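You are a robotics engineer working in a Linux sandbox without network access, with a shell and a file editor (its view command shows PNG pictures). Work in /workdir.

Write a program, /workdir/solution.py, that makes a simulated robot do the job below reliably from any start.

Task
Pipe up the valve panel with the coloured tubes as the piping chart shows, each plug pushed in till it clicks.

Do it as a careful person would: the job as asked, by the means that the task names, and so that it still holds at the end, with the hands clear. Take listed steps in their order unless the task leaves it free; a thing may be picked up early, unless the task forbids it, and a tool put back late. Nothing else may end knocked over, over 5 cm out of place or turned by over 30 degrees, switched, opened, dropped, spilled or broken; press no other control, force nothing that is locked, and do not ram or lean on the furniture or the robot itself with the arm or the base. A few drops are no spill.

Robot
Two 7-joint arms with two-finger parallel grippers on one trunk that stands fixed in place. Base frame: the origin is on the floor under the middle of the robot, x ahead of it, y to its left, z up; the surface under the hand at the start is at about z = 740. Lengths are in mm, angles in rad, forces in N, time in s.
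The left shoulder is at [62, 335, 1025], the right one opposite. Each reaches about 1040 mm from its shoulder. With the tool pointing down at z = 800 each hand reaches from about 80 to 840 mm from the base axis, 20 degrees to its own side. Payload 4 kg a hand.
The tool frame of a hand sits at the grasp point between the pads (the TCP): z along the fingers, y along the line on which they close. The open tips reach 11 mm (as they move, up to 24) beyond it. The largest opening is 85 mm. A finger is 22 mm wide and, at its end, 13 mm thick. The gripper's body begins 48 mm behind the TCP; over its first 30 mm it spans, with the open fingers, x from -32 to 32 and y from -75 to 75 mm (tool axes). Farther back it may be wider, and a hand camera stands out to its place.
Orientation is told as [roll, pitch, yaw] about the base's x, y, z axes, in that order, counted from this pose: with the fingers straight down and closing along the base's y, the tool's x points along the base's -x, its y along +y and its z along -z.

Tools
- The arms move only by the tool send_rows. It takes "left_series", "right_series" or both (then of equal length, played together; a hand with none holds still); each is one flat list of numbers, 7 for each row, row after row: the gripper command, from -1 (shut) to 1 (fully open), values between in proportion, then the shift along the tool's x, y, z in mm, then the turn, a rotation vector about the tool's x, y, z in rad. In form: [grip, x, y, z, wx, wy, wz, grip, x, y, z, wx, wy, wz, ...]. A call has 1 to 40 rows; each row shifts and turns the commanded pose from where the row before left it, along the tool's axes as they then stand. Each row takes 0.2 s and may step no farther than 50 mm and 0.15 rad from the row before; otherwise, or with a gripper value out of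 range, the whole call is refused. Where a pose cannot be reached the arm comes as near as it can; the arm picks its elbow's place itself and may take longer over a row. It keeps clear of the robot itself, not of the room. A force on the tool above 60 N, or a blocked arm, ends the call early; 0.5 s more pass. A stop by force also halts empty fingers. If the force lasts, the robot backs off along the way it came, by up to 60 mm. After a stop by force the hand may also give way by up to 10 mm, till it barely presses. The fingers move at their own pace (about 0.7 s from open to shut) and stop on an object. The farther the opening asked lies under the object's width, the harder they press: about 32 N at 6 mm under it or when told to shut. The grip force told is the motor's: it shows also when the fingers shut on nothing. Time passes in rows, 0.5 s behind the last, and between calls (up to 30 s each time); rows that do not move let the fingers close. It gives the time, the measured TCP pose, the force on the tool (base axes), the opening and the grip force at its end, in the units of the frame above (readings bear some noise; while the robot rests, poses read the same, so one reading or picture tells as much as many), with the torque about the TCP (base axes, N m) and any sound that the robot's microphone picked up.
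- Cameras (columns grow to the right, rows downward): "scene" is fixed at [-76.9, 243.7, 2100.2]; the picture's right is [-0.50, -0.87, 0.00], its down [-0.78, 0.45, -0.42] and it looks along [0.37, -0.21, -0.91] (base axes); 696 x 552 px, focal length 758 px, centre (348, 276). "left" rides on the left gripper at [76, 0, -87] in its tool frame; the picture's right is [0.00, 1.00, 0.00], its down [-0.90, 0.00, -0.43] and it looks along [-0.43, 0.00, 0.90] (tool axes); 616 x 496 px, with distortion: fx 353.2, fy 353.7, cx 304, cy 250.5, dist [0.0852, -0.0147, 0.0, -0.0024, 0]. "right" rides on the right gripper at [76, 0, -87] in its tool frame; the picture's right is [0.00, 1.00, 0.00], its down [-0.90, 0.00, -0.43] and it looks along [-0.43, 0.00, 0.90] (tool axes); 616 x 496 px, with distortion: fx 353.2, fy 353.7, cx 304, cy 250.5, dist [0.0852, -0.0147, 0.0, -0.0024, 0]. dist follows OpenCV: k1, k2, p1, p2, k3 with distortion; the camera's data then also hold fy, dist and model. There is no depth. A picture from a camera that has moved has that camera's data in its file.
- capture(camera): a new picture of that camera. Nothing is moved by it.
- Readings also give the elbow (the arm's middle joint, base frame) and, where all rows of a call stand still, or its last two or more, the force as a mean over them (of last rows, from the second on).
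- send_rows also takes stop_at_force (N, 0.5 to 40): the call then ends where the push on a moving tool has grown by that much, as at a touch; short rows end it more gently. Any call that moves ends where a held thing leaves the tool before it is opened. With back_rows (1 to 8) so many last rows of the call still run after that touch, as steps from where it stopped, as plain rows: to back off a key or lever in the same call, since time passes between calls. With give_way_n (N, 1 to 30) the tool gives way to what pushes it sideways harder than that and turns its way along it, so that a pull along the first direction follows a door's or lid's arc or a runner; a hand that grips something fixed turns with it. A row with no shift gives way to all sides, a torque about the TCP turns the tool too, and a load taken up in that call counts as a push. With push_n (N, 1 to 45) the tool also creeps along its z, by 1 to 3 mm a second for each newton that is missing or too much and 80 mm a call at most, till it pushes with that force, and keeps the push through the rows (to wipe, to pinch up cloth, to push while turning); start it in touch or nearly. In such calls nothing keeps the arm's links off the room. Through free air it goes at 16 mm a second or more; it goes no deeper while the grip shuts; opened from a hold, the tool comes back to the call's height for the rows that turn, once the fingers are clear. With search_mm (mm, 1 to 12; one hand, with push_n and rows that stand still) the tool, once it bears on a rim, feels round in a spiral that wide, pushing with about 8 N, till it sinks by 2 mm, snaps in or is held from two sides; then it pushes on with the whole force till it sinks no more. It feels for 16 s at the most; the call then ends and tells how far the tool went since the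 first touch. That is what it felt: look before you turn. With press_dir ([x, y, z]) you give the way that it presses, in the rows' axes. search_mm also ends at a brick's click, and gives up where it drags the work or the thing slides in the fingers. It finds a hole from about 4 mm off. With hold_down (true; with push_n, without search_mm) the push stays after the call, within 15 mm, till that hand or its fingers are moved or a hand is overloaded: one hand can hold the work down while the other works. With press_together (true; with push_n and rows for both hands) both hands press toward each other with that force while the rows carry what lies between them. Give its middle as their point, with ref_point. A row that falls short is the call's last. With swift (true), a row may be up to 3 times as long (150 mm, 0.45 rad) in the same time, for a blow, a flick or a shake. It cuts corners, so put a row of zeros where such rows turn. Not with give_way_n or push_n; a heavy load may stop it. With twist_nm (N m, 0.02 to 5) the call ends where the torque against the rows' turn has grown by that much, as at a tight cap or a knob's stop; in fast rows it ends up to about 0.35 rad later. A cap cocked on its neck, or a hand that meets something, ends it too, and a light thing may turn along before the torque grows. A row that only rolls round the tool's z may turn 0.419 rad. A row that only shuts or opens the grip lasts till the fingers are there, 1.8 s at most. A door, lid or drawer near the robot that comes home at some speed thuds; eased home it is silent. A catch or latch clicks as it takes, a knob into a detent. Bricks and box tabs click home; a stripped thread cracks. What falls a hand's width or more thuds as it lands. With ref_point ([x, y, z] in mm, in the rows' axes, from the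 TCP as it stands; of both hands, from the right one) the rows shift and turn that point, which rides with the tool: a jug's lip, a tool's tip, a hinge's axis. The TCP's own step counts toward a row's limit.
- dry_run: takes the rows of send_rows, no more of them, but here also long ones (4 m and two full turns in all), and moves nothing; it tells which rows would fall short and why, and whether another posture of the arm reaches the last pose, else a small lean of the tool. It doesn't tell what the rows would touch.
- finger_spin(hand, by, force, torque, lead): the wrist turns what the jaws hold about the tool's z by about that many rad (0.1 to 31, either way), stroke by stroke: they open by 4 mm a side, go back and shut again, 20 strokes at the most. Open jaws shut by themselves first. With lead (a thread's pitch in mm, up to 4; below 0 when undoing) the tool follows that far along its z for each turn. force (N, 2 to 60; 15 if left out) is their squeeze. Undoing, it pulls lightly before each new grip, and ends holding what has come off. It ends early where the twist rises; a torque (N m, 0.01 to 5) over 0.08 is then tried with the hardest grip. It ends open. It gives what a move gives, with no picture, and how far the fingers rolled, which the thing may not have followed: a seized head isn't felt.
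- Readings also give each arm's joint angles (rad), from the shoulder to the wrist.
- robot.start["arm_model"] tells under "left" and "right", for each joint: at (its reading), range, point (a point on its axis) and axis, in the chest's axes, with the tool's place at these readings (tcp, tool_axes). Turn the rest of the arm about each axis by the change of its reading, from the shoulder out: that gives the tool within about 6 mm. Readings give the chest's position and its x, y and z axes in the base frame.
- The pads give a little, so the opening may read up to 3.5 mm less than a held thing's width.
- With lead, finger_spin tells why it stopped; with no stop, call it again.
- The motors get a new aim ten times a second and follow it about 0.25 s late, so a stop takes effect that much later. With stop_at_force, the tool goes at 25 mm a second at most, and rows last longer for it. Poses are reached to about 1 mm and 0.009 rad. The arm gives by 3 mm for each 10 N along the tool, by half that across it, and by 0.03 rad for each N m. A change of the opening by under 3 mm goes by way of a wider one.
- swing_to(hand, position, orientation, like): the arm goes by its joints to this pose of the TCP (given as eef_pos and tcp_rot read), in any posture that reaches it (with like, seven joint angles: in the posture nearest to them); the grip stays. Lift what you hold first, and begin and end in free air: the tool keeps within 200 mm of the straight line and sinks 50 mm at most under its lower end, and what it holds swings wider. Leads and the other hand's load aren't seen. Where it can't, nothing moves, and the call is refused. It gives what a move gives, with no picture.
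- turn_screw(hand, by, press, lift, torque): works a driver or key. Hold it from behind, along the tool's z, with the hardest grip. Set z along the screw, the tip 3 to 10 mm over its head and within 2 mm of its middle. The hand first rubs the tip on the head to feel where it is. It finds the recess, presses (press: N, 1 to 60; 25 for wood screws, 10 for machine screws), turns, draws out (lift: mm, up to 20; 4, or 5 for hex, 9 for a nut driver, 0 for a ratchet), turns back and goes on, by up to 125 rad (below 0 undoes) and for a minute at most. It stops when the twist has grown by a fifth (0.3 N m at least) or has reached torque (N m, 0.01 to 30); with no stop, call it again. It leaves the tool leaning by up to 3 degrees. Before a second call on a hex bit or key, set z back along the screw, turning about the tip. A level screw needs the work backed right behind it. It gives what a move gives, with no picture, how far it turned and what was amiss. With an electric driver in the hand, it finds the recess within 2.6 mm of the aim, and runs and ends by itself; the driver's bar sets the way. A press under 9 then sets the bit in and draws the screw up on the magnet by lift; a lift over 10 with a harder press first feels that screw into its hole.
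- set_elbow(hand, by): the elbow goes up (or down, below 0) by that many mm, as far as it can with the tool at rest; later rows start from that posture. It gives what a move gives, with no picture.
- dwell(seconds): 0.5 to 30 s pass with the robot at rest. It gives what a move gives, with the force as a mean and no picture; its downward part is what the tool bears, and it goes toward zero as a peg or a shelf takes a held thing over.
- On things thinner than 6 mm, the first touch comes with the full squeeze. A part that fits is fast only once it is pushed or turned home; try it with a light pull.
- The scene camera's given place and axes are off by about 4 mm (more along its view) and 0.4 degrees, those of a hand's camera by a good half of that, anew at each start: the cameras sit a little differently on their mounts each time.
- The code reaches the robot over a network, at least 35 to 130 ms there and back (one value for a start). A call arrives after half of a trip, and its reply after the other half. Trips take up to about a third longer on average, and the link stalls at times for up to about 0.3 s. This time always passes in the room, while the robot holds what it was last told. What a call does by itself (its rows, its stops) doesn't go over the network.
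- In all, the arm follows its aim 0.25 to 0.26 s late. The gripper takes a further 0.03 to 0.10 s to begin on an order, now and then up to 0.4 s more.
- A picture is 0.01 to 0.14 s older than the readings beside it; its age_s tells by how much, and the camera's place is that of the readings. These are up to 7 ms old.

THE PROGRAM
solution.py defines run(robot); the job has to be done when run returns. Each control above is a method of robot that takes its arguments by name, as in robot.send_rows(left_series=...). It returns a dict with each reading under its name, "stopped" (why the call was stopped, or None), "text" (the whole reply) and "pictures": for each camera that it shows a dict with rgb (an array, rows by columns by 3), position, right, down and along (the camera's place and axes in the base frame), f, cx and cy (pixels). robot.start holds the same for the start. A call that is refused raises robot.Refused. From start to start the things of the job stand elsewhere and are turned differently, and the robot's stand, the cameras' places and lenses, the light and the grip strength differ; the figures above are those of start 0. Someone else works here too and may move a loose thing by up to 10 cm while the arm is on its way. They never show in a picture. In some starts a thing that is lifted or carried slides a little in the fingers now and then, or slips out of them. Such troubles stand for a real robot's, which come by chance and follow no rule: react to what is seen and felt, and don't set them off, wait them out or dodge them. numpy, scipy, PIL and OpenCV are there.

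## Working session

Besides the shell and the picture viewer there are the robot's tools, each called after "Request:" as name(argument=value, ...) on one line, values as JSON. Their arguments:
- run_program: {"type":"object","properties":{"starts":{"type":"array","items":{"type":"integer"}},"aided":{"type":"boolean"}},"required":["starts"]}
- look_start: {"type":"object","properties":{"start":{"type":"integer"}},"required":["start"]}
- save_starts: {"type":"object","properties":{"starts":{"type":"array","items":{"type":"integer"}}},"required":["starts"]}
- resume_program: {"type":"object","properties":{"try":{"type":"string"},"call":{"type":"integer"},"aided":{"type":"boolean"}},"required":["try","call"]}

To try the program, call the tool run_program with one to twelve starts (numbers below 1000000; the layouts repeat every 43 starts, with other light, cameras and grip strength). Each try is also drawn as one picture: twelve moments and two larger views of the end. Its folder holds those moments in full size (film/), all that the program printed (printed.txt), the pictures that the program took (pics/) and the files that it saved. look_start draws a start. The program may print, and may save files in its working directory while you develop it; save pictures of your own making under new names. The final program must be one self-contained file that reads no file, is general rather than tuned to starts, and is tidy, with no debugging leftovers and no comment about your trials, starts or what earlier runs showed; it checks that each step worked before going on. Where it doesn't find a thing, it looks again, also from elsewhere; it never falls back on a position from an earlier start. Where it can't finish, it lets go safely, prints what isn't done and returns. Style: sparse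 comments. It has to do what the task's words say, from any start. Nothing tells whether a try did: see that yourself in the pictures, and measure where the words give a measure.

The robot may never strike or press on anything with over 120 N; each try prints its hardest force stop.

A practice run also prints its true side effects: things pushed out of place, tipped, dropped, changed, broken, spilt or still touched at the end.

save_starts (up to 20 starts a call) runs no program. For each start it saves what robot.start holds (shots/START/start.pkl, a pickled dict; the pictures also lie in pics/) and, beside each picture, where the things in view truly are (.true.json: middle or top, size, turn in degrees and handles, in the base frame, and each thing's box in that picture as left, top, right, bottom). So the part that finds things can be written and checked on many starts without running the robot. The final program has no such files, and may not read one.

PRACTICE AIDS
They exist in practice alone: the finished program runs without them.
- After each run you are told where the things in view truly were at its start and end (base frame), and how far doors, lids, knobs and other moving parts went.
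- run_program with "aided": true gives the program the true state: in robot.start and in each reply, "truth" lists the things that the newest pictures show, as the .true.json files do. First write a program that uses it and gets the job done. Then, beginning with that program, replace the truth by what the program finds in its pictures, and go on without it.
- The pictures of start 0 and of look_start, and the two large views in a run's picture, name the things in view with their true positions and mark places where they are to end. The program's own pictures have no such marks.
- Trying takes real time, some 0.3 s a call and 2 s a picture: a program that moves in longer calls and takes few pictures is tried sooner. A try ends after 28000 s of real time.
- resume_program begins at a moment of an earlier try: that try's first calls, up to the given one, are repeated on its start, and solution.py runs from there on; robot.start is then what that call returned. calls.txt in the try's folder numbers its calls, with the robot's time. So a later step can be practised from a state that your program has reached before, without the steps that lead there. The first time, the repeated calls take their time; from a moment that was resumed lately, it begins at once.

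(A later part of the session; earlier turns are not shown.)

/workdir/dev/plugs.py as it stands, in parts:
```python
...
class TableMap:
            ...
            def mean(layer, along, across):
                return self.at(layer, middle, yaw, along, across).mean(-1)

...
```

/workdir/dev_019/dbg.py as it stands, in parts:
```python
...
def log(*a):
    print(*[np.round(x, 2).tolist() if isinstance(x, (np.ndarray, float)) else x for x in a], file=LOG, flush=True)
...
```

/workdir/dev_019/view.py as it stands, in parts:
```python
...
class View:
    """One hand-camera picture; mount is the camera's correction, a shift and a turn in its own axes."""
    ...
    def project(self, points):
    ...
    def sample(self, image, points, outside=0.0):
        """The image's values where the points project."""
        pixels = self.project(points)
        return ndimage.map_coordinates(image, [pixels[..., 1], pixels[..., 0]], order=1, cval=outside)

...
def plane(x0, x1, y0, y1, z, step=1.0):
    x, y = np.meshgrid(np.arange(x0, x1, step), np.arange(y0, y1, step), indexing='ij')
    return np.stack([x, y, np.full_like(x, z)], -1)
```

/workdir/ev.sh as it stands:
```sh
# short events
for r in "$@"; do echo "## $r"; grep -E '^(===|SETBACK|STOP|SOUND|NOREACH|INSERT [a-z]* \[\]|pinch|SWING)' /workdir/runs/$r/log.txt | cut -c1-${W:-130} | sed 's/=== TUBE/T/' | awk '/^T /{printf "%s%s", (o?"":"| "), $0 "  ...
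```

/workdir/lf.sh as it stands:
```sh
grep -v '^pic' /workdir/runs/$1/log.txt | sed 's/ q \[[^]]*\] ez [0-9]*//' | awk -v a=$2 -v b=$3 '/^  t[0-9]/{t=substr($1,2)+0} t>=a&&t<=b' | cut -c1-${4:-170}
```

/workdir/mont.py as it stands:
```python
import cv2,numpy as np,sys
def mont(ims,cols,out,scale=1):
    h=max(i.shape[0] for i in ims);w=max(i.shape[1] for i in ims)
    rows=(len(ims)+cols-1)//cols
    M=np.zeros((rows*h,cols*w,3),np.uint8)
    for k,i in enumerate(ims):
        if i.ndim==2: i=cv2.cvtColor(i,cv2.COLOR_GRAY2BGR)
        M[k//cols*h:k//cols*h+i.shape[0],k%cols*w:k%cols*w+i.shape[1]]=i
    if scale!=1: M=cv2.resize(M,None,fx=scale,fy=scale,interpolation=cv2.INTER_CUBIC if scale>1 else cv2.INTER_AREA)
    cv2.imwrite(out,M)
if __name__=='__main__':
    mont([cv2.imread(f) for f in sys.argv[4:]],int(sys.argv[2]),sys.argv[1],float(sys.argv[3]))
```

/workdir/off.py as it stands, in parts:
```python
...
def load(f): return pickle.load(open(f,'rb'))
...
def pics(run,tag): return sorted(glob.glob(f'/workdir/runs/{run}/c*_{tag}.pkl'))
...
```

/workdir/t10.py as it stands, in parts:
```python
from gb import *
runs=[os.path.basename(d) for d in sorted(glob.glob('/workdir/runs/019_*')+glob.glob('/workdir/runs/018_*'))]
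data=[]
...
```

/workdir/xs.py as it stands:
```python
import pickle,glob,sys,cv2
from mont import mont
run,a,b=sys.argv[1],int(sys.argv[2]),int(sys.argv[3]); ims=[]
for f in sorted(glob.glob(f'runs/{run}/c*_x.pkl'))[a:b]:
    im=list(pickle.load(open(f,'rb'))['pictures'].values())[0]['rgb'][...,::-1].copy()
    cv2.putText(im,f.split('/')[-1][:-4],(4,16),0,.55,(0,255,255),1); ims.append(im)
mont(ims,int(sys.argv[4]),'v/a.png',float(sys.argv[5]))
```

View /workdir/v/a.png

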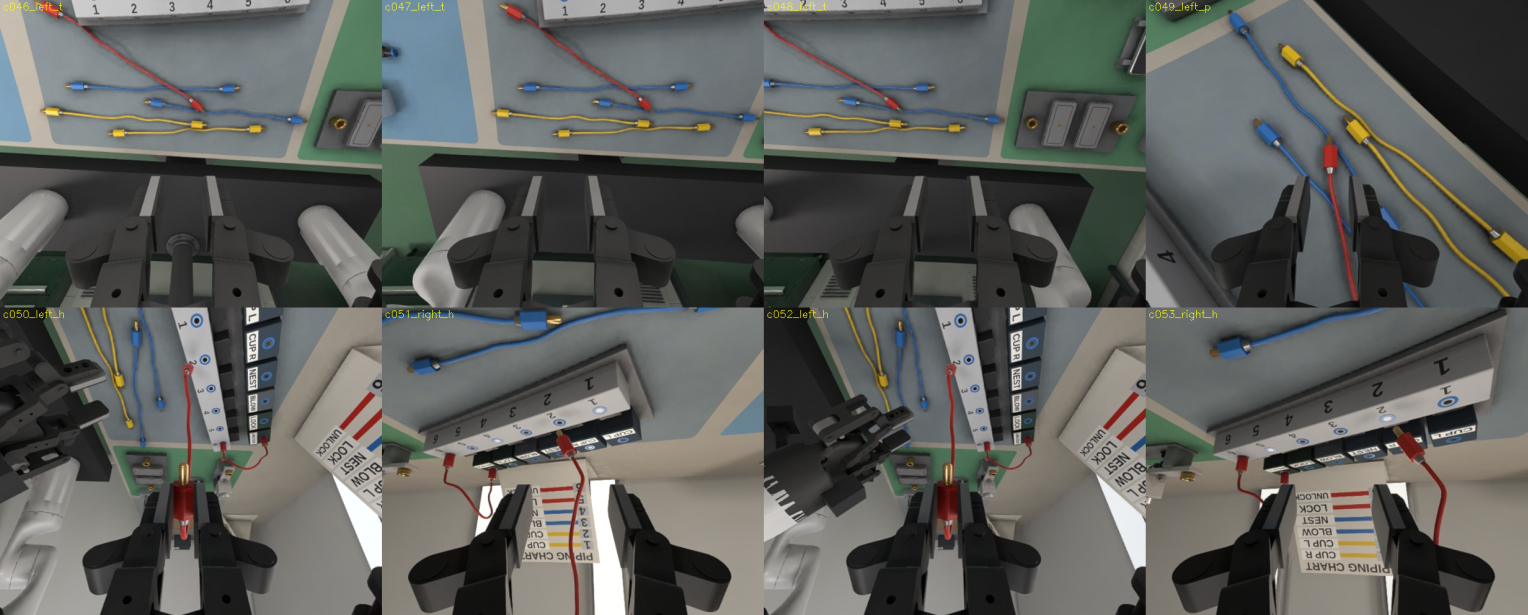

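```bash
cd /workdir && sh lf.sh 021_start15 233 301 130 | grep -v '^  t.* r ' | cut -c1-130 | tail -24; python3 - <<'EOF'
import pickle,glob,cv2
from mont import mont
ims=[]
def g(n): return list(pickle.load(open(glob.glob(f'/workdir/runs/021_start15/c{n:03d}_*.pkl')[0],'rb'))['pictures'].values())[0]['rgb'][...,::-1].copy()
print([f.split('/')[-1][:-4] for f in sorted(glob.glob('/workdir/runs/021_start15/c*.pkl'))][36:46])
ims=[g(3),g(5),g(39),cv2.resize(g(47)[0:124,170:324],(616,496),interpolation=cv2.INTER_CUBIC),cv2.resize(g(45)[340:464,200:354],(616,496),interpolation=cv2.INTER_CUBIC),cv2.resize(g(19)[340:464,180:334],(616,496),interpolation=cv2.INTER_CUBIC)]
mont(ims,3,'/workdir/v/a.png',0.85)
EOF
```

```text
  t261.3 l [428.8, 13.9, 768.3] [-285, -14] F [-1.2, 0.2, -0.2] o 14.1
  t262.3 l [430.3, 14.1, 768.2] [-285, -15] F [0.16, 0.54, 1.91] o 3.2
pinch [431.37, 18.3, 746.5] 3.2 shift [-33.46, 29.67, -0.0]
  t265.4 l [396.1, 42.9, 771.4] [-285, -14] F [-0.3, -0.3, 0.9] o 3.2
  t266.4 l [396.1, 42.9, 771.4] [-285, -14] F [-0.23, -0.03, 0.01] o 13.9
  t269.6 l [406.3, 88.2, 942.0] [-285, -14] F [0.3, -0.3, -0.3] o 13.9
  t274.6 l [340.1, 145.1, 1088.6] [-176, 0] F [-0.8, 0.8, 1.1] o 13.9
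  t275.7 l [340.1, 145.0, 1088.6] [-176, 0] F [-0.1, -0.04, 0.08] o 13.9
  t279.0 l [355.6, -116.1, 1088.3] [-176, 0] F [0.0, -0.7, 0.8] o 13.9
  t280.1 l [355.9, -115.7, 1088.4] [-176, 0] F [-0.06, 0.11, -0.09] o 13.9
plugs [0.08, 0.0, 375, 1, 240]
  t287.0 l [407.6, 58.9, 836.3] [-300, -45] F [-0.3, 0.7, -0.4] o 23.9
  t288.1 l [407.3, 58.8, 836.7] [-299, -45] F [0.08, -0.23, 0.14] o 23.9
close [373.27, -0.54, 746.5] -120.4 [0.96, 0.73] cost 0.098903336 TRUE [-9.3, -64.5, -0.5] tilt 90
  t290.4 l [383.9, 17.0, 778.9] [-301, -45] F [-0.5, -0.2, 0.7] o 23.9
  t292.3 l [382.5, 16.2, 764.2] [-301, -45] F [0.3, -0.7, 0.4] o 23.9 stopped in row 6 (left hand): the force on the tool changed 
touch -0.61
  t293.2 l [382.6, 17.4, 766.2] [-301, -45] F [0.6, 0.6, -0.3] o 23.9
  t294.4 l [382.6, 17.4, 766.2] [-301, -45] F [0.11, 0.11, -0.34] o 14.7
  t298.5 l [408.6, 59.9, 933.0] [-301, -45] F [2.2, 4.6, -6.1] o 14.7
STOP t300 stopped in row 6 (left hand): the held thing left the tool; the commanded pose is now the measured one
SOUND t300 heard: thud
  t300.5 l [400.3, 50.8, 952.4] [-288, -40] F [-0.8, -2.1, 0.4] o 0.0 heard: thud stopped in row 6 (left hand): the held thing lef
SWING t300 left [-0.553, 0.915, -1.356, 1.85, 0.29, 0.808, 1.126]
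['c037_right_d', 'c038_left_t', 'c039_left_t', 'c040_left_t', 'c041_left_p', 'c042_left_t', 'c043_left_t', 'c044_left_p', 'c045_scene_x', 'c046_left_t']
```

View /workdir/v/a.png

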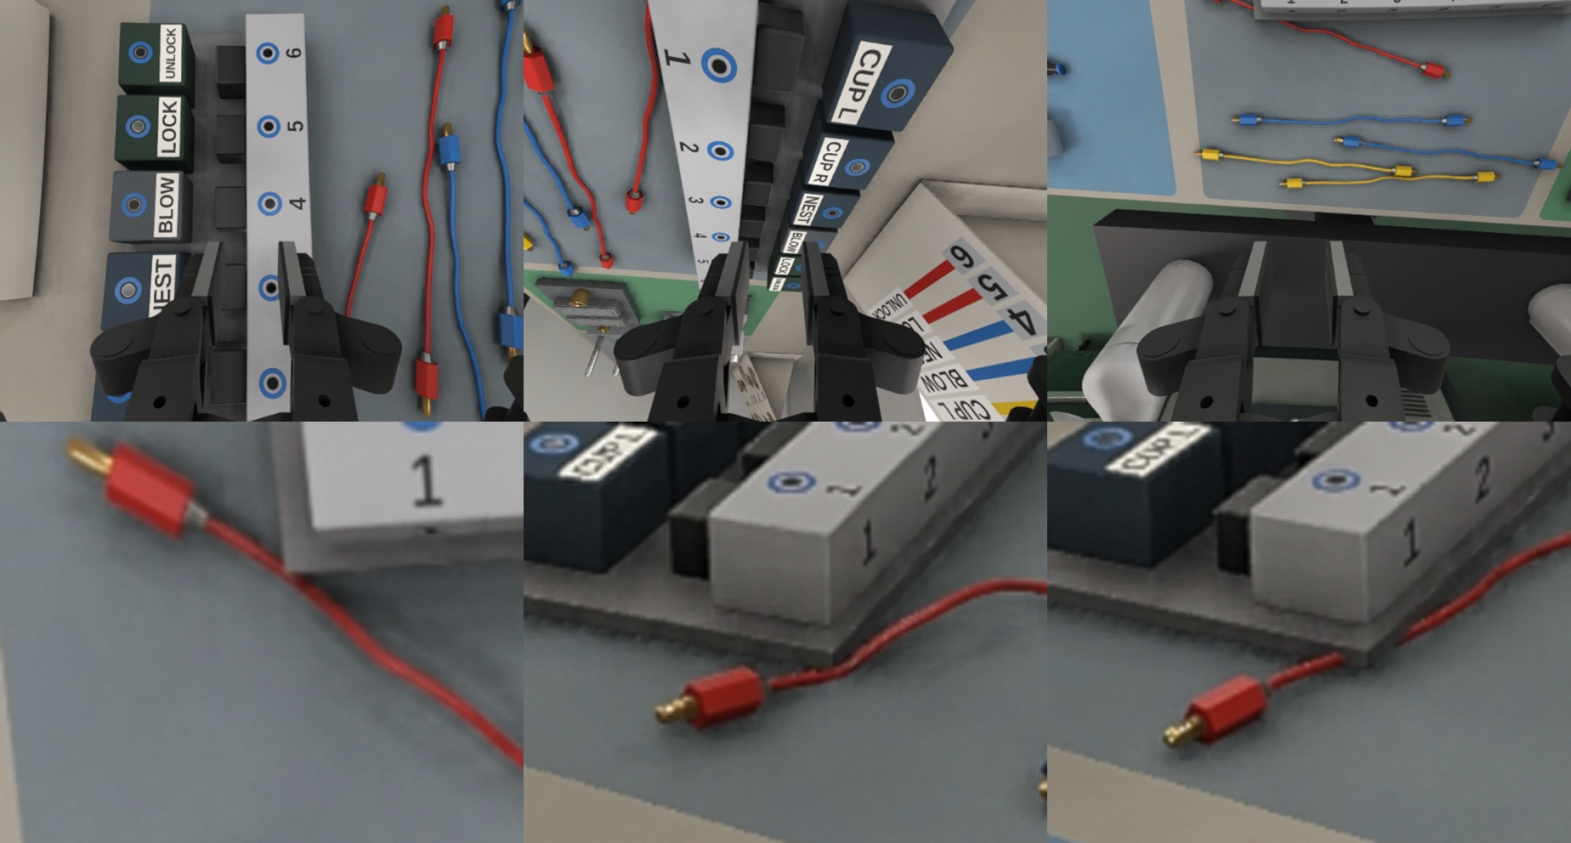

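```bash
cd /workdir && ls shots | tr '\n' ' '; ls shots/15 shots/15/pics; python3 - <<'EOF'
import json,glob
f=glob.glob('/workdir/shots/15/pics/*scene*.true.json')[0]
d=json.load(open(f)); print(type(d))
for t in (d if isinstance(d,list) else d.get('things',d)):
    if 'plug' not in t['name']: print(str(t)[:260])
EOF
cat moved.py | head -30; ls runs/020_start5/pics | head -5
```

```text
0 1 10 11 12 13 14 15 16 17 18 19 2 20 21 22 23 24 25 26 27 28 29 3 30 31 4 5 6 7 8 9 shots/15:
pics
start.pkl

shots/15/pics:
000_left.json
000_left.png
000_left.true.json
000_right.json
000_right.png
000_right.true.json
000_scene.json
000_scene.png
000_scene.true.json
<class 'dict'>
{'name': 'yellow tube', 'centre': [274.0, 11.0, 743.0], 'corners': [[261.0, 135.0, 746.0], [286.0, -113.0, 746.0], [286.0, -113.0, 746.0], [261.0, 135.0, 746.0]], 'top_z': 747.0, 'box': [467, 337, 509, 419]}
{'name': 'yellow tube', 'centre': [292.0, 132.0, 743.0], 'corners': [[293.0, 257.0, 746.0], [290.0, 7.0, 746.0], [290.0, 7.0, 746.0], [293.0, 257.0, 746.0]], 'top_z': 747.0, 'box': [394, 370, 479, 468]}
{'name': 'blue tube', 'centre': [319.0, -65.0, 743.0], 'corners': [[312.0, -190.0, 746.0], [312.0, -190.0, 746.0], [326.0, 59.0, 746.0], [326.0, 59.0, 746.0]], 'top_z': 747.0, 'box': [436, 315, 505, 381]}
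{'name': 'blue tube', 'centre': [355.0, 78.0, 743.0], 'corners': [[347.0, 203.0, 746.0], [363.0, -47.0, 746.0], [363.0, -47.0, 746.0], [347.0, 203.0, 746.0]], 'top_z': 747.0, 'box': [369, 344, 439, 430]}
{'name': 'red tube', 'centre': [378.0, -28.0, 743.0], 'corners': [[368.0, -153.0, 746.0], [368.0, -153.0, 746.0], [387.0, 97.0, 746.0], [387.0, 97.0, 746.0]], 'top_z': 747.0, 'box': [377, 317, 460, 383]}
{'name': 'red tube', 'centre': [452.0, 120.0, 744.0], 'corners': [[425.0, -2.0, 746.0], [425.0, -2.0, 746.0], [478.0, 242.0, 747.0], [478.0, 242.0, 747.0]], 'top_z': 747.0, 'box': [244, 347, 382, 419]}
import pickle,glob,sys,numpy as np
# tubes that moved between consecutive pictures while far from the left hand's work
for run in sys.argv[1:]:
    prev=None; out=[]
    for f in sorted(glob.glob(f'runs/{run}/c*.pkl')):
        if f[-5] not in 'stpn': continue
        r=pickle.load(open(f,'rb')); T=[t for t in r.get('truth',[]) if 'tube' in t['name']]
        cur=[(t['name'],np.array(t['centre'])) for t in T]
        if prev:
            for n,c in cur:
                same=[np.linalg.norm(c-q) for m,q in prev if m==n]
                if len(same)==2 and min(same)>25 and c[2]<760: out.append((f.split('/')[-1][:-4],n[:3],int(min(same))))
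        if len(cur)==6: prev=cur
    print(run,out)
000_left.json
000_left.png
000_right.json
000_right.png
000_scene.json
```

```bash
cd /workdir && cat > t16.py <<'EOF'
from off import *
import json
# did the panel move between the start picture and the survey?  and start tubes vs first scan
ims=[]
for d in sorted(glob.glob('/workdir/runs/02[01]_*')+glob.glob('/workdir/runs/019_*')+glob.glob('/workdir/runs/018_start[18]')):
    run=os.path.basename(d); f=pics(run,'t')[0]; r=load(f); ports=r['ports']
    cam=json.load(open(d+'/pics/000_scene.json')); cam['rgb']=cv2.imread(d+'/pics/000_scene.png')[...,::-1]
    v=View(cam); x,y=ports.reshape(12,3).mean(0)[:2]
    g=plane(x-130,x+130,y-200,y+200,786)[::-1,::-1]
    im=np.stack([v.sample(v.rgb[...,k],g) for k in (2,1,0)],-1).astype(np.uint8).copy()
    for p in ports.reshape(12,3): cv2.circle(im,(int(y+200-p[1]),int(x+130-p[0])),12,(0,255,0),1)
    n=run.split('start')[1]; T0=[t for t in json.load(open(f'/workdir/shots/{n}/pics/000_scene.true.json'))['things'] if 'tube' in t['name']]
    T=[t for t in r['truth'] if 'tube' in t['name']]
    print(run,[int(min(np.linalg.norm(np.subtract(t['centre'],u['centre'])) for u in T0)) for t in T],end='; ')
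    cv2.putText(im,n,(4,16),0,.6,(0,255,255),2); ims.append(im)
mont(ims,4,'/workdir/v/a.png',1)
EOF
python3 t16.py
```

```text
018_start1 [0, 0, 0, 0, 0, 0]; 018_start8 [0, 0, 0, 0, 0, 0]; 019_start11 [0, 0, 0, 0, 0, 0]; 019_start13 [0, 0, 0, 0, 0, 0]; 019_start2 [0, 0, 0, 0, 0, 0]; 019_start3 [0, 0, 0, 0, 0, 0]; 019_start4 [0, 0, 0, 0, 0, 0]; 020_start10 [0, 0, 0, 0, 0, 0]; 020_start12 [0, 0, 0, 0, 0, 0]; 020_start14 [0, 0, 0, 0, 0, 0]; 020_start5 [0, 0, 0, 0, 0, 0]; 020_start6 [0, 0, 0, 0, 0, 0]; 020_start9 [0, 0, 0, 0, 0, 0]; 021_start15 [0, 0, 0, 0, 0, 0]; 021_start16 [0, 0, 0, 0, 0, 0]; 021_start17 [0, 0, 0, 0, 0, 0]; 
```

View /workdir/v/a.png

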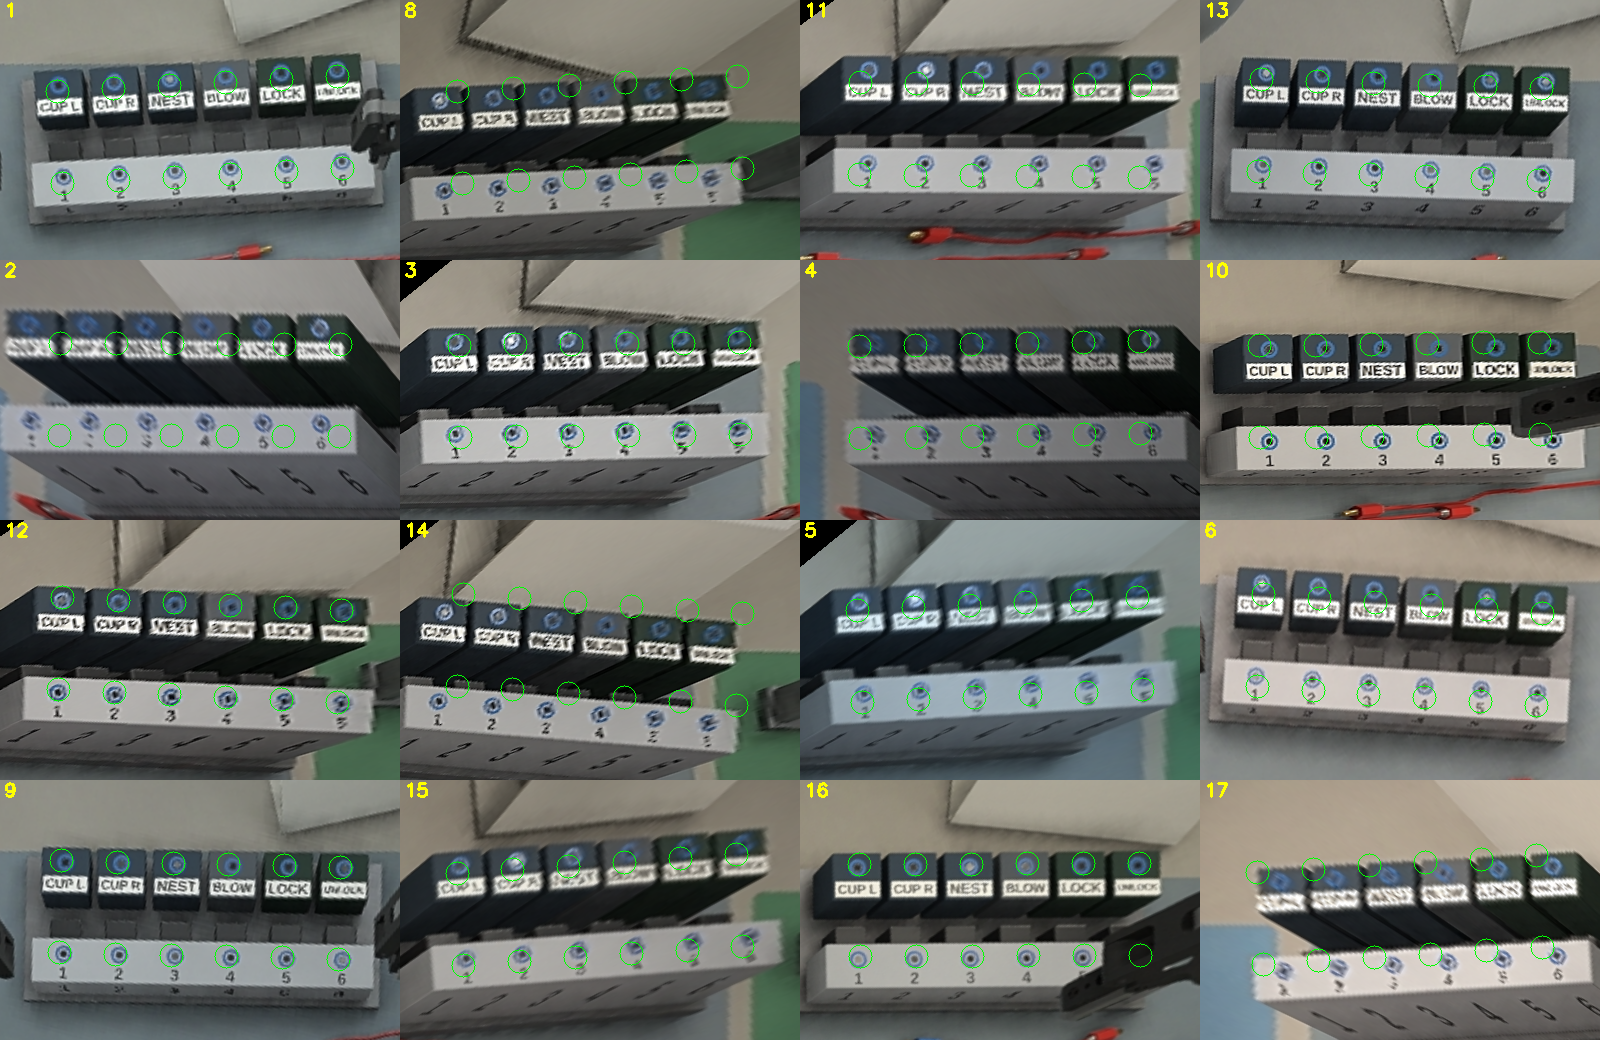

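```bash
cd /workdir && cat > t17.py <<'EOF'
from off import *
import json
ims=[]
for n in range(32):
    st=load(f'/workdir/shots/{n}/start.pkl'); v=View(st['pictures']['scene'])
    T=[t for t in json.load(open(f'/workdir/shots/{n}/pics/000_scene.true.json'))['things'] if 'tube' in t['name']]
    C=np.array([c for t in T for c in t['corners']]); e=C[C[:,0].argmax()]
    t=max(T,key=lambda t:max(c[0] for c in t['corners'])); m=(np.array(t['centre'])+e)/2
    c=v.project(m); px=np.linalg.norm(m-v.eye)/v.focal[0]; k=200/(260/px)
    M=np.array([[k,0,100-k*c[0]],[0,k,100-k*c[1]]])
    im=cv2.warpAffine(v.rgb.astype(np.uint8)[...,::-1],M,(200,200),flags=cv2.INTER_CUBIC)
    cv2.putText(im,f"{n} {t['name'][0]} {int(t['centre'][2])}",(4,16),0,.5,(0,255,255),1); ims.append(im)
mont(ims,8,'/workdir/v/a.png',1)
EOF
python3 t17.py
```

```text
(no output)
```

View /workdir/v/a.png

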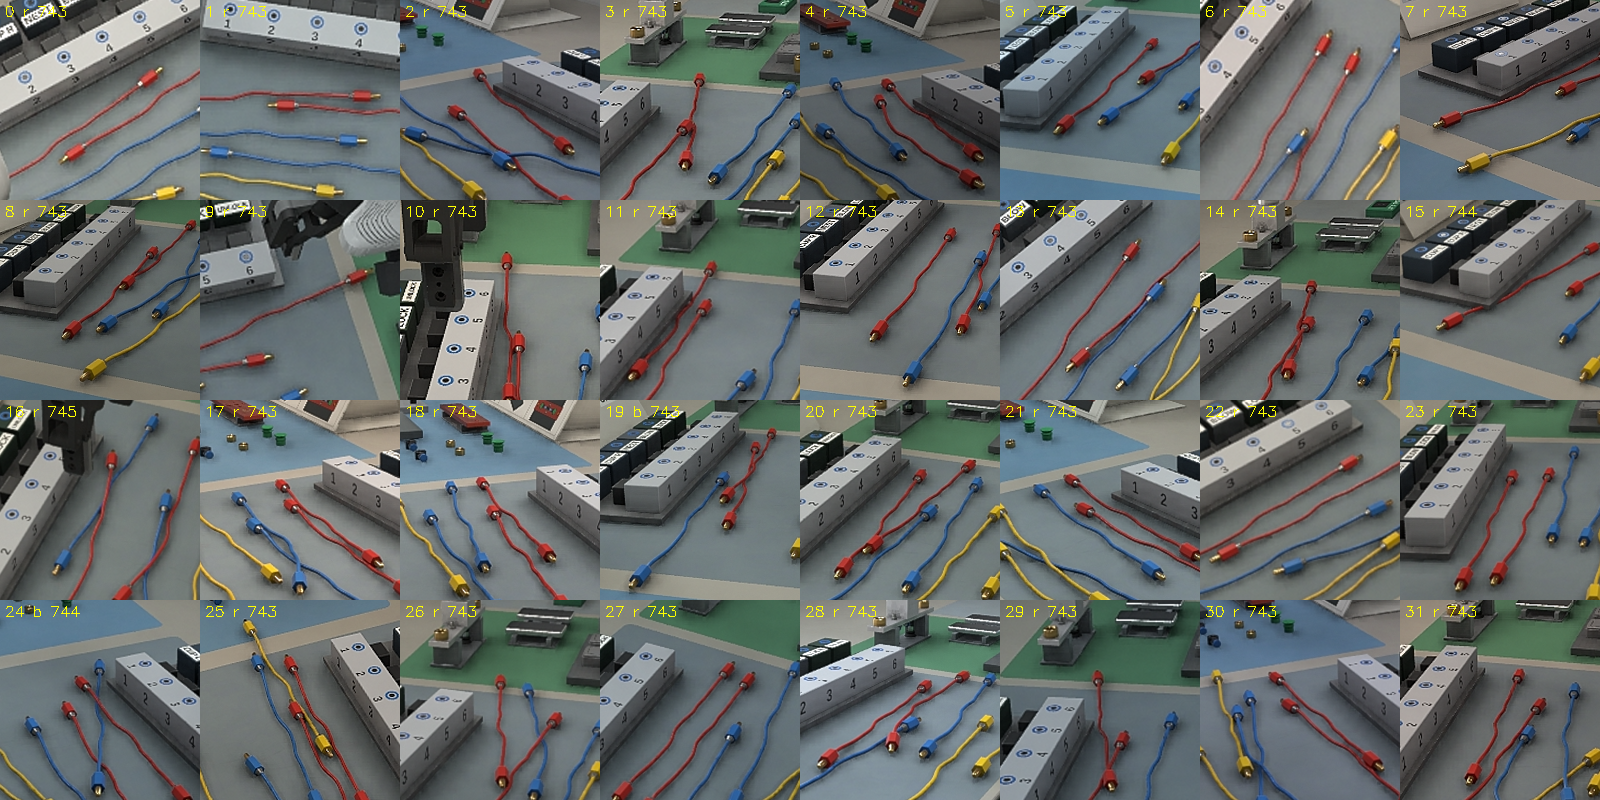

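```bash
cd /workdir && W=100 sh ev.sh 021_start16 021_start17 | uniq -c | sed 's/^ *1 //' | cut -c1-110; python3 xs.py 021_start16 0 12 4 0.57
```

```text
## 021_start16
| T 6 red t72 | 
SOUND INJECT left (0, 'bring')
SETBACK t133 the left hand has no plug [27.8, 13.4]
STOP t140 stopped in row 12 (left hand): the held thing left the tool; the commanded pose is now the
SWING t140 left [-0.524, 0.354, -0.059, 1.628, -0.733, 1.466, -1.086]
| T 5 red t245 | 
SWING t250 left [0.253, 0.871, -1.457, 0.956, -2.22, -1.878, 1.866]
SOUND INJECT right (1, 'plug_front')
SETBACK t354 the right hand has no plug [24.5, 6.8]
SOUND t360 heard: thud
SOUND t379 heard: pop
SETBACK t379 the left hand has no plug [5.9, 24.1]
SOUND t390 heard: thud
pinch [482.22, -58.36, 746.5] 1.0 shift [1.1, -99.99, 0.0]
| T 3 blue t562 | 
SOUND INJECT left (2, 'hand_over')
SOUND t595 heard: thud, thud
SETBACK t596 the left hand has no plug [0.0, 44.4]
SETBACK t655 no plug hangs still under the hand [12.5, 44.4]
SETBACK t679 no plug hangs still under the hand [12.5, 44.4]
SETBACK t707 no plug hangs still under the hand [12.5, 44.4]
SETBACK t776 no plug hangs still under the hand [12.9, 44.4]
SETBACK t830 the plug sits askew in the hand [12.9, 13.2]
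STOP t871 stopped in row 9 (right hand): the arm was blocked (hand on the other arm); the commanded 
SETBACK t871 a move did not get there [14.6, 13.2]
STOP t874 stopped in row 9 (left hand): the arm was blocked (hand on the other arm); the commanded p
SETBACK t933 the plug sits askew in the hand [14.6, 13.2]
| T 4 blue t962 | 
SETBACK t1005 no plug hangs still under the hand [13.1, 43.9]
SETBACK t1031 no plug hangs still under the hand [13.1, 44.1]
SETBACK t1055 no plug hangs still under the hand [13.1, 44.1]
SETBACK t1080 no plug hangs still under the hand [13.1, 44.1]
SETBACK t1153 no plug hangs still under the hand [13.2, 44.1]
SETBACK t1199 no plug hangs still under the hand [13.2, 44.1]
SETBACK t1226 no plug hangs still under the hand [12.7, 44.1]
SETBACK t1254 no plug hangs still under the hand [12.7, 44.1]
| T 1 yellow t1278 | 
STOP t1300 stopped in row 13 (left hand): the held thing left the tool; the commanded pose is now th
SETBACK t1300 the left hand has no plug [0.0, 44.1]
STOP t1337 stopped in row 11 (left hand): the held thing left the tool; the commanded pose is now th
SETBACK t1337 the left hand has no plug [0.0, 44.1]
| T 2 yellow t1483 | 
SOUND INJECT left (3, 'bring')
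SETBACK t1540 the left hand has no plug [0.0, 13.4]
NOREACH left [506.0, 60.0, 876.0] [-96.0, -0.0] left hand would fall short: row 4, 5, 6, 7 (row 4: t
NOREACH left [509.0, 68.0, 877.0] [-92.0, 18.0] left hand would fall short: row 4, 5, 6 (row 4: the 
SETBACK t1570 the left hand has no plug [0.2, 12.7]
NOREACH left [515.0, 36.0, 874.0] [-82.0, -9.0] left hand would fall short: row 5, 6, 7, 8 (row 5: t
NOREACH left [514.0, 45.0, 876.0] [-81.0, 12.0] left hand would fall short: row 5, 6, 7 (row 5: the 
STOP t1598 stopped in row 1 (left hand): the held thing left the tool; the commanded pose is now the
SETBACK t1598 the left hand has no plug [0.0, 12.7]
NOREACH left [514.0, 58.0, 873.0] [-92.0, -2.0] left hand would fall short: row 5, 6, 7 (row 5: the 
NOREACH left [515.0, 66.0, 874.0] [-91.0, 17.0] left hand would fall short: row 6 (row 6: the arm wo
SETBACK t1625 the left hand has no plug [0.2, 12.7]
      6 INSERT left []
SETBACK t1804 the plug does not click in [12.9, 12.9]
NOREACH left [696.0, 186.0, 1148.0] [-80.0, 22.0] left hand would fall short: row 1 (row 1: joint 4 

## 021_start17
| T 6 red t67 | 
SOUND INJECT left (0, 'bring')
INSERT left []
| T 5 red t226 | 
SOUND INJECT right (1, 'plug_front')
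SETBACK t313 the right hand has no plug [23.7, 2.6]
SOUND t317 heard: thud
SOUND t337 heard: pop
NOREACH right [402.0, 151.0, 863.0] [-14.0, 78.0] right hand would fall short: row 4, 5, 6, 7 (row 4
SETBACK t372 a move did not get there [15.0, 43.8]
NOREACH right [328.0, 166.0, 885.0] [-12.0, 60.0] right hand would fall short: row 1 (row 1: the arm
| T 3 blue t475 | 
SOUND INJECT left (2, 'hand_over')
SOUND t513 heard: thud
SETBACK t514 the left hand has no plug [0.0, 44.0]
| T 4 blue t657 | 
SOUND INJECT left (3, 'bring')
SETBACK t715 the left hand has no plug [0.1, 13.3]
NOREACH left [445.0, 106.0, 876.0] [-95.0, 12.0] left hand would fall short: row 4, 5, 6, 7 (row 4: 
NOREACH left [449.0, 111.0, 877.0] [-90.0, 26.0] left hand would fall short: row 6 (row 6: the arm w
SETBACK t759 the plug sits askew in the hand [14.0, 12.9]
NOREACH left [445.0, 87.0, 876.0] [-83.0, 14.0] left hand would fall short: row 6, 7 (row 6: the arm
SETBACK t808 the plug sits askew in the hand [13.6, 12.9]
NOREACH left [440.0, 115.0, 875.0] [-93.0, 14.0] left hand would fall short: row 6, 7 (row 6: the ar
SETBACK t867 the plug sits askew in the hand [13.4, 12.9]
NOREACH left [489.0, -168.0, 765.0] [-124.0, -45.0] left hand would fall short: row 6, 7, 8, 9, 10 (
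NOREACH left [489.0, -166.0, 765.0] [-124.0, -45.0] left hand would fall short: row 6, 7, 8, 9, 10 (
pinch [489.51, -14.53, 746.5] 2.8 shift [-40.0, 69.28, 0.0]
SETBACK t978 no plug hangs still under the hand [13.9, 44.3]
SETBACK t1012 no plug hangs still under the hand [13.7, 44.3]
SETBACK t1039 no plug hangs still under the hand [13.7, 44.3]
SETBACK t1066 no plug hangs still under the hand [13.1, 44.3]
| T 1 yellow t1092 | T 2 yellow t1225 | 
SOUND INJECT right (4, 'plug_front')
SOUND t1311 heard: thud
SETBACK t1312 the right hand has no plug [23.3, 0.0]
SOUND t1335 heard: pop
SETBACK t1359 no plug hangs still under the hand [14.9, 44.0]
SETBACK t1386 no plug hangs still under the hand [14.9, 44.0]
SETBACK t1414 no plug hangs still under the hand [14.9, 44.0]
      2 INSERT left []
SETBACK t1543 the plug sits askew in the hand [15.0, 13.2]
SETBACK t1594 the plug sits askew in the hand [14.7, 13.2]
      6 INSERT left []
SETBACK t1727 the plug does not click in [12.8, 13.1]
NOREACH left [456.0, 121.0, 890.0] [-62.0, -21.0] left hand would fall short: row 4, 5, 6, 7, 8, 9 (
STOP t1765 stopped in row 1 (left hand): the held thing left the tool; the commanded pose is now the
SETBACK t1765 the left hand has no plug [0.2, 13.1]
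```

View /workdir/v/a.png

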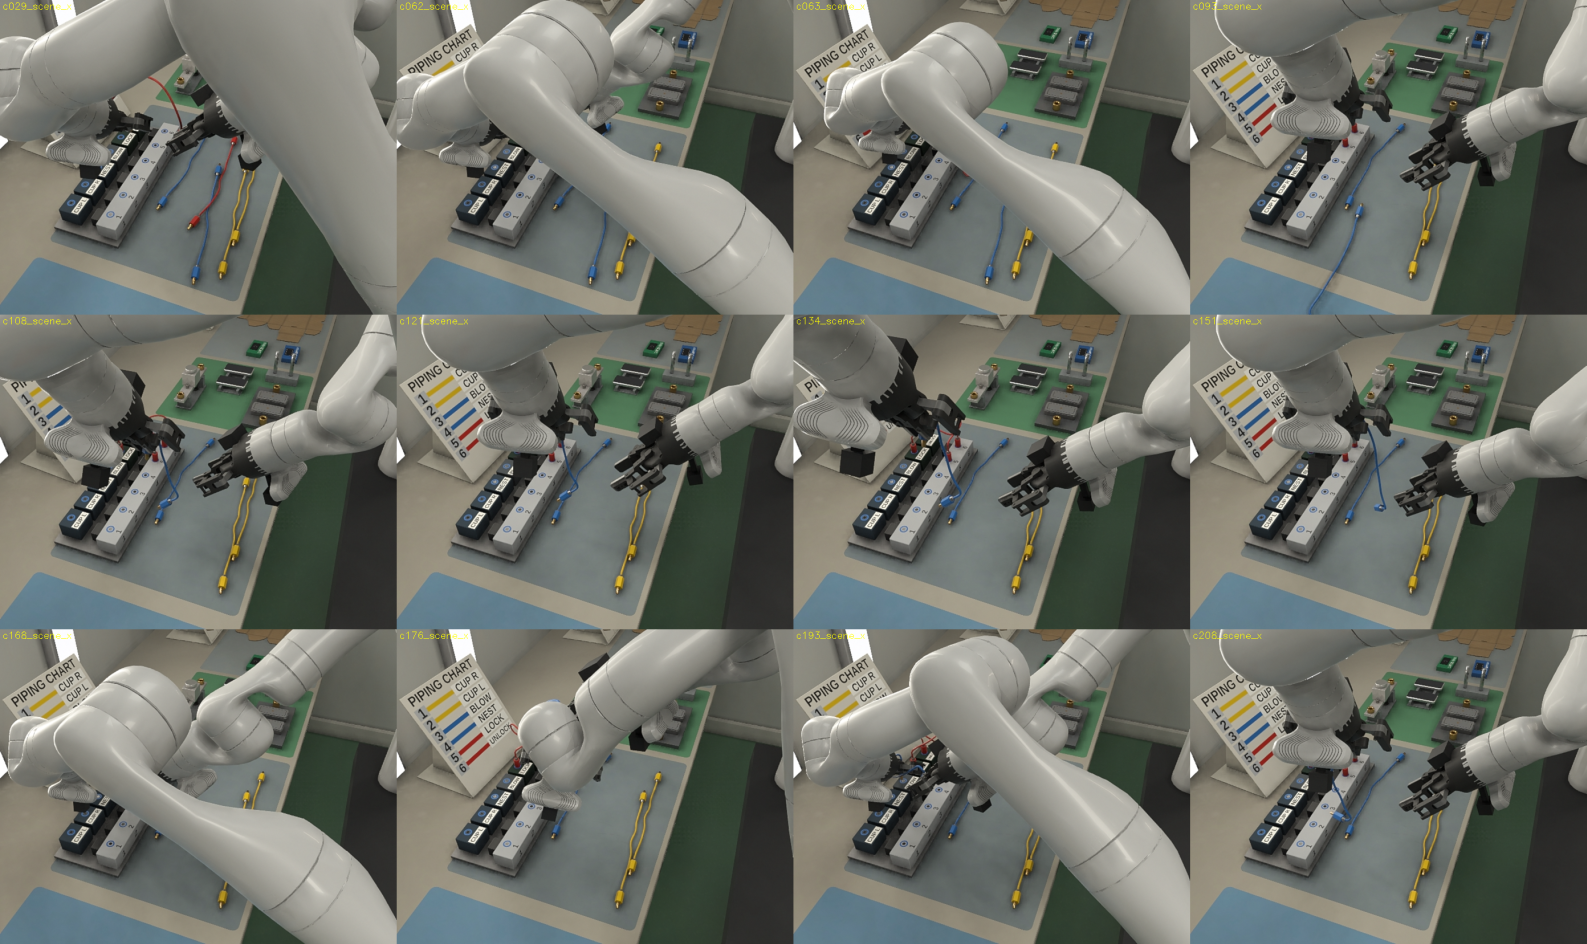

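```bash
cd /workdir && cat > hs.py <<'EOF'
import pickle,glob,sys,cv2,re
from mont import mont
ims=[]
for run in sys.argv[1:]:
    L=open(f'runs/{run}/log.txt').read().split('\n'); last=None; tilt=''
    seen=set(); tube=''
    for l in L:
        if l.startswith('==='): tube=l.split()[2]
        if l.startswith('pic') and l.endswith(('_h',)): pair=(globals().get('pair',[])+[l.split()[1]])[-2:]
        if l.startswith('hanging'): tilt=l.split()[-1]
        if l.startswith('SETBACK') and ('hangs' in l or 'askew' in l or 'no plug [0.2, 12' in l) and (tube,'hangs' in l) not in seen:
            seen.add((tube,'hangs' in l))
            for n in pair:
                im=list(pickle.load(open(f'runs/{run}/{n}.pkl','rb'))['pictures'].values())[0]['rgb'][...,::-1].copy()
                cv2.putText(im,f'{run[-2:]} T{tube} {n} tilt {tilt}',(4,20),0,.7,(0,255,255),2); ims.append(im)
mont(ims,4,'v/a.png',0.62)
EOF
python3 hs.py 021_start16 021_start17
```

```text
(no output)
```

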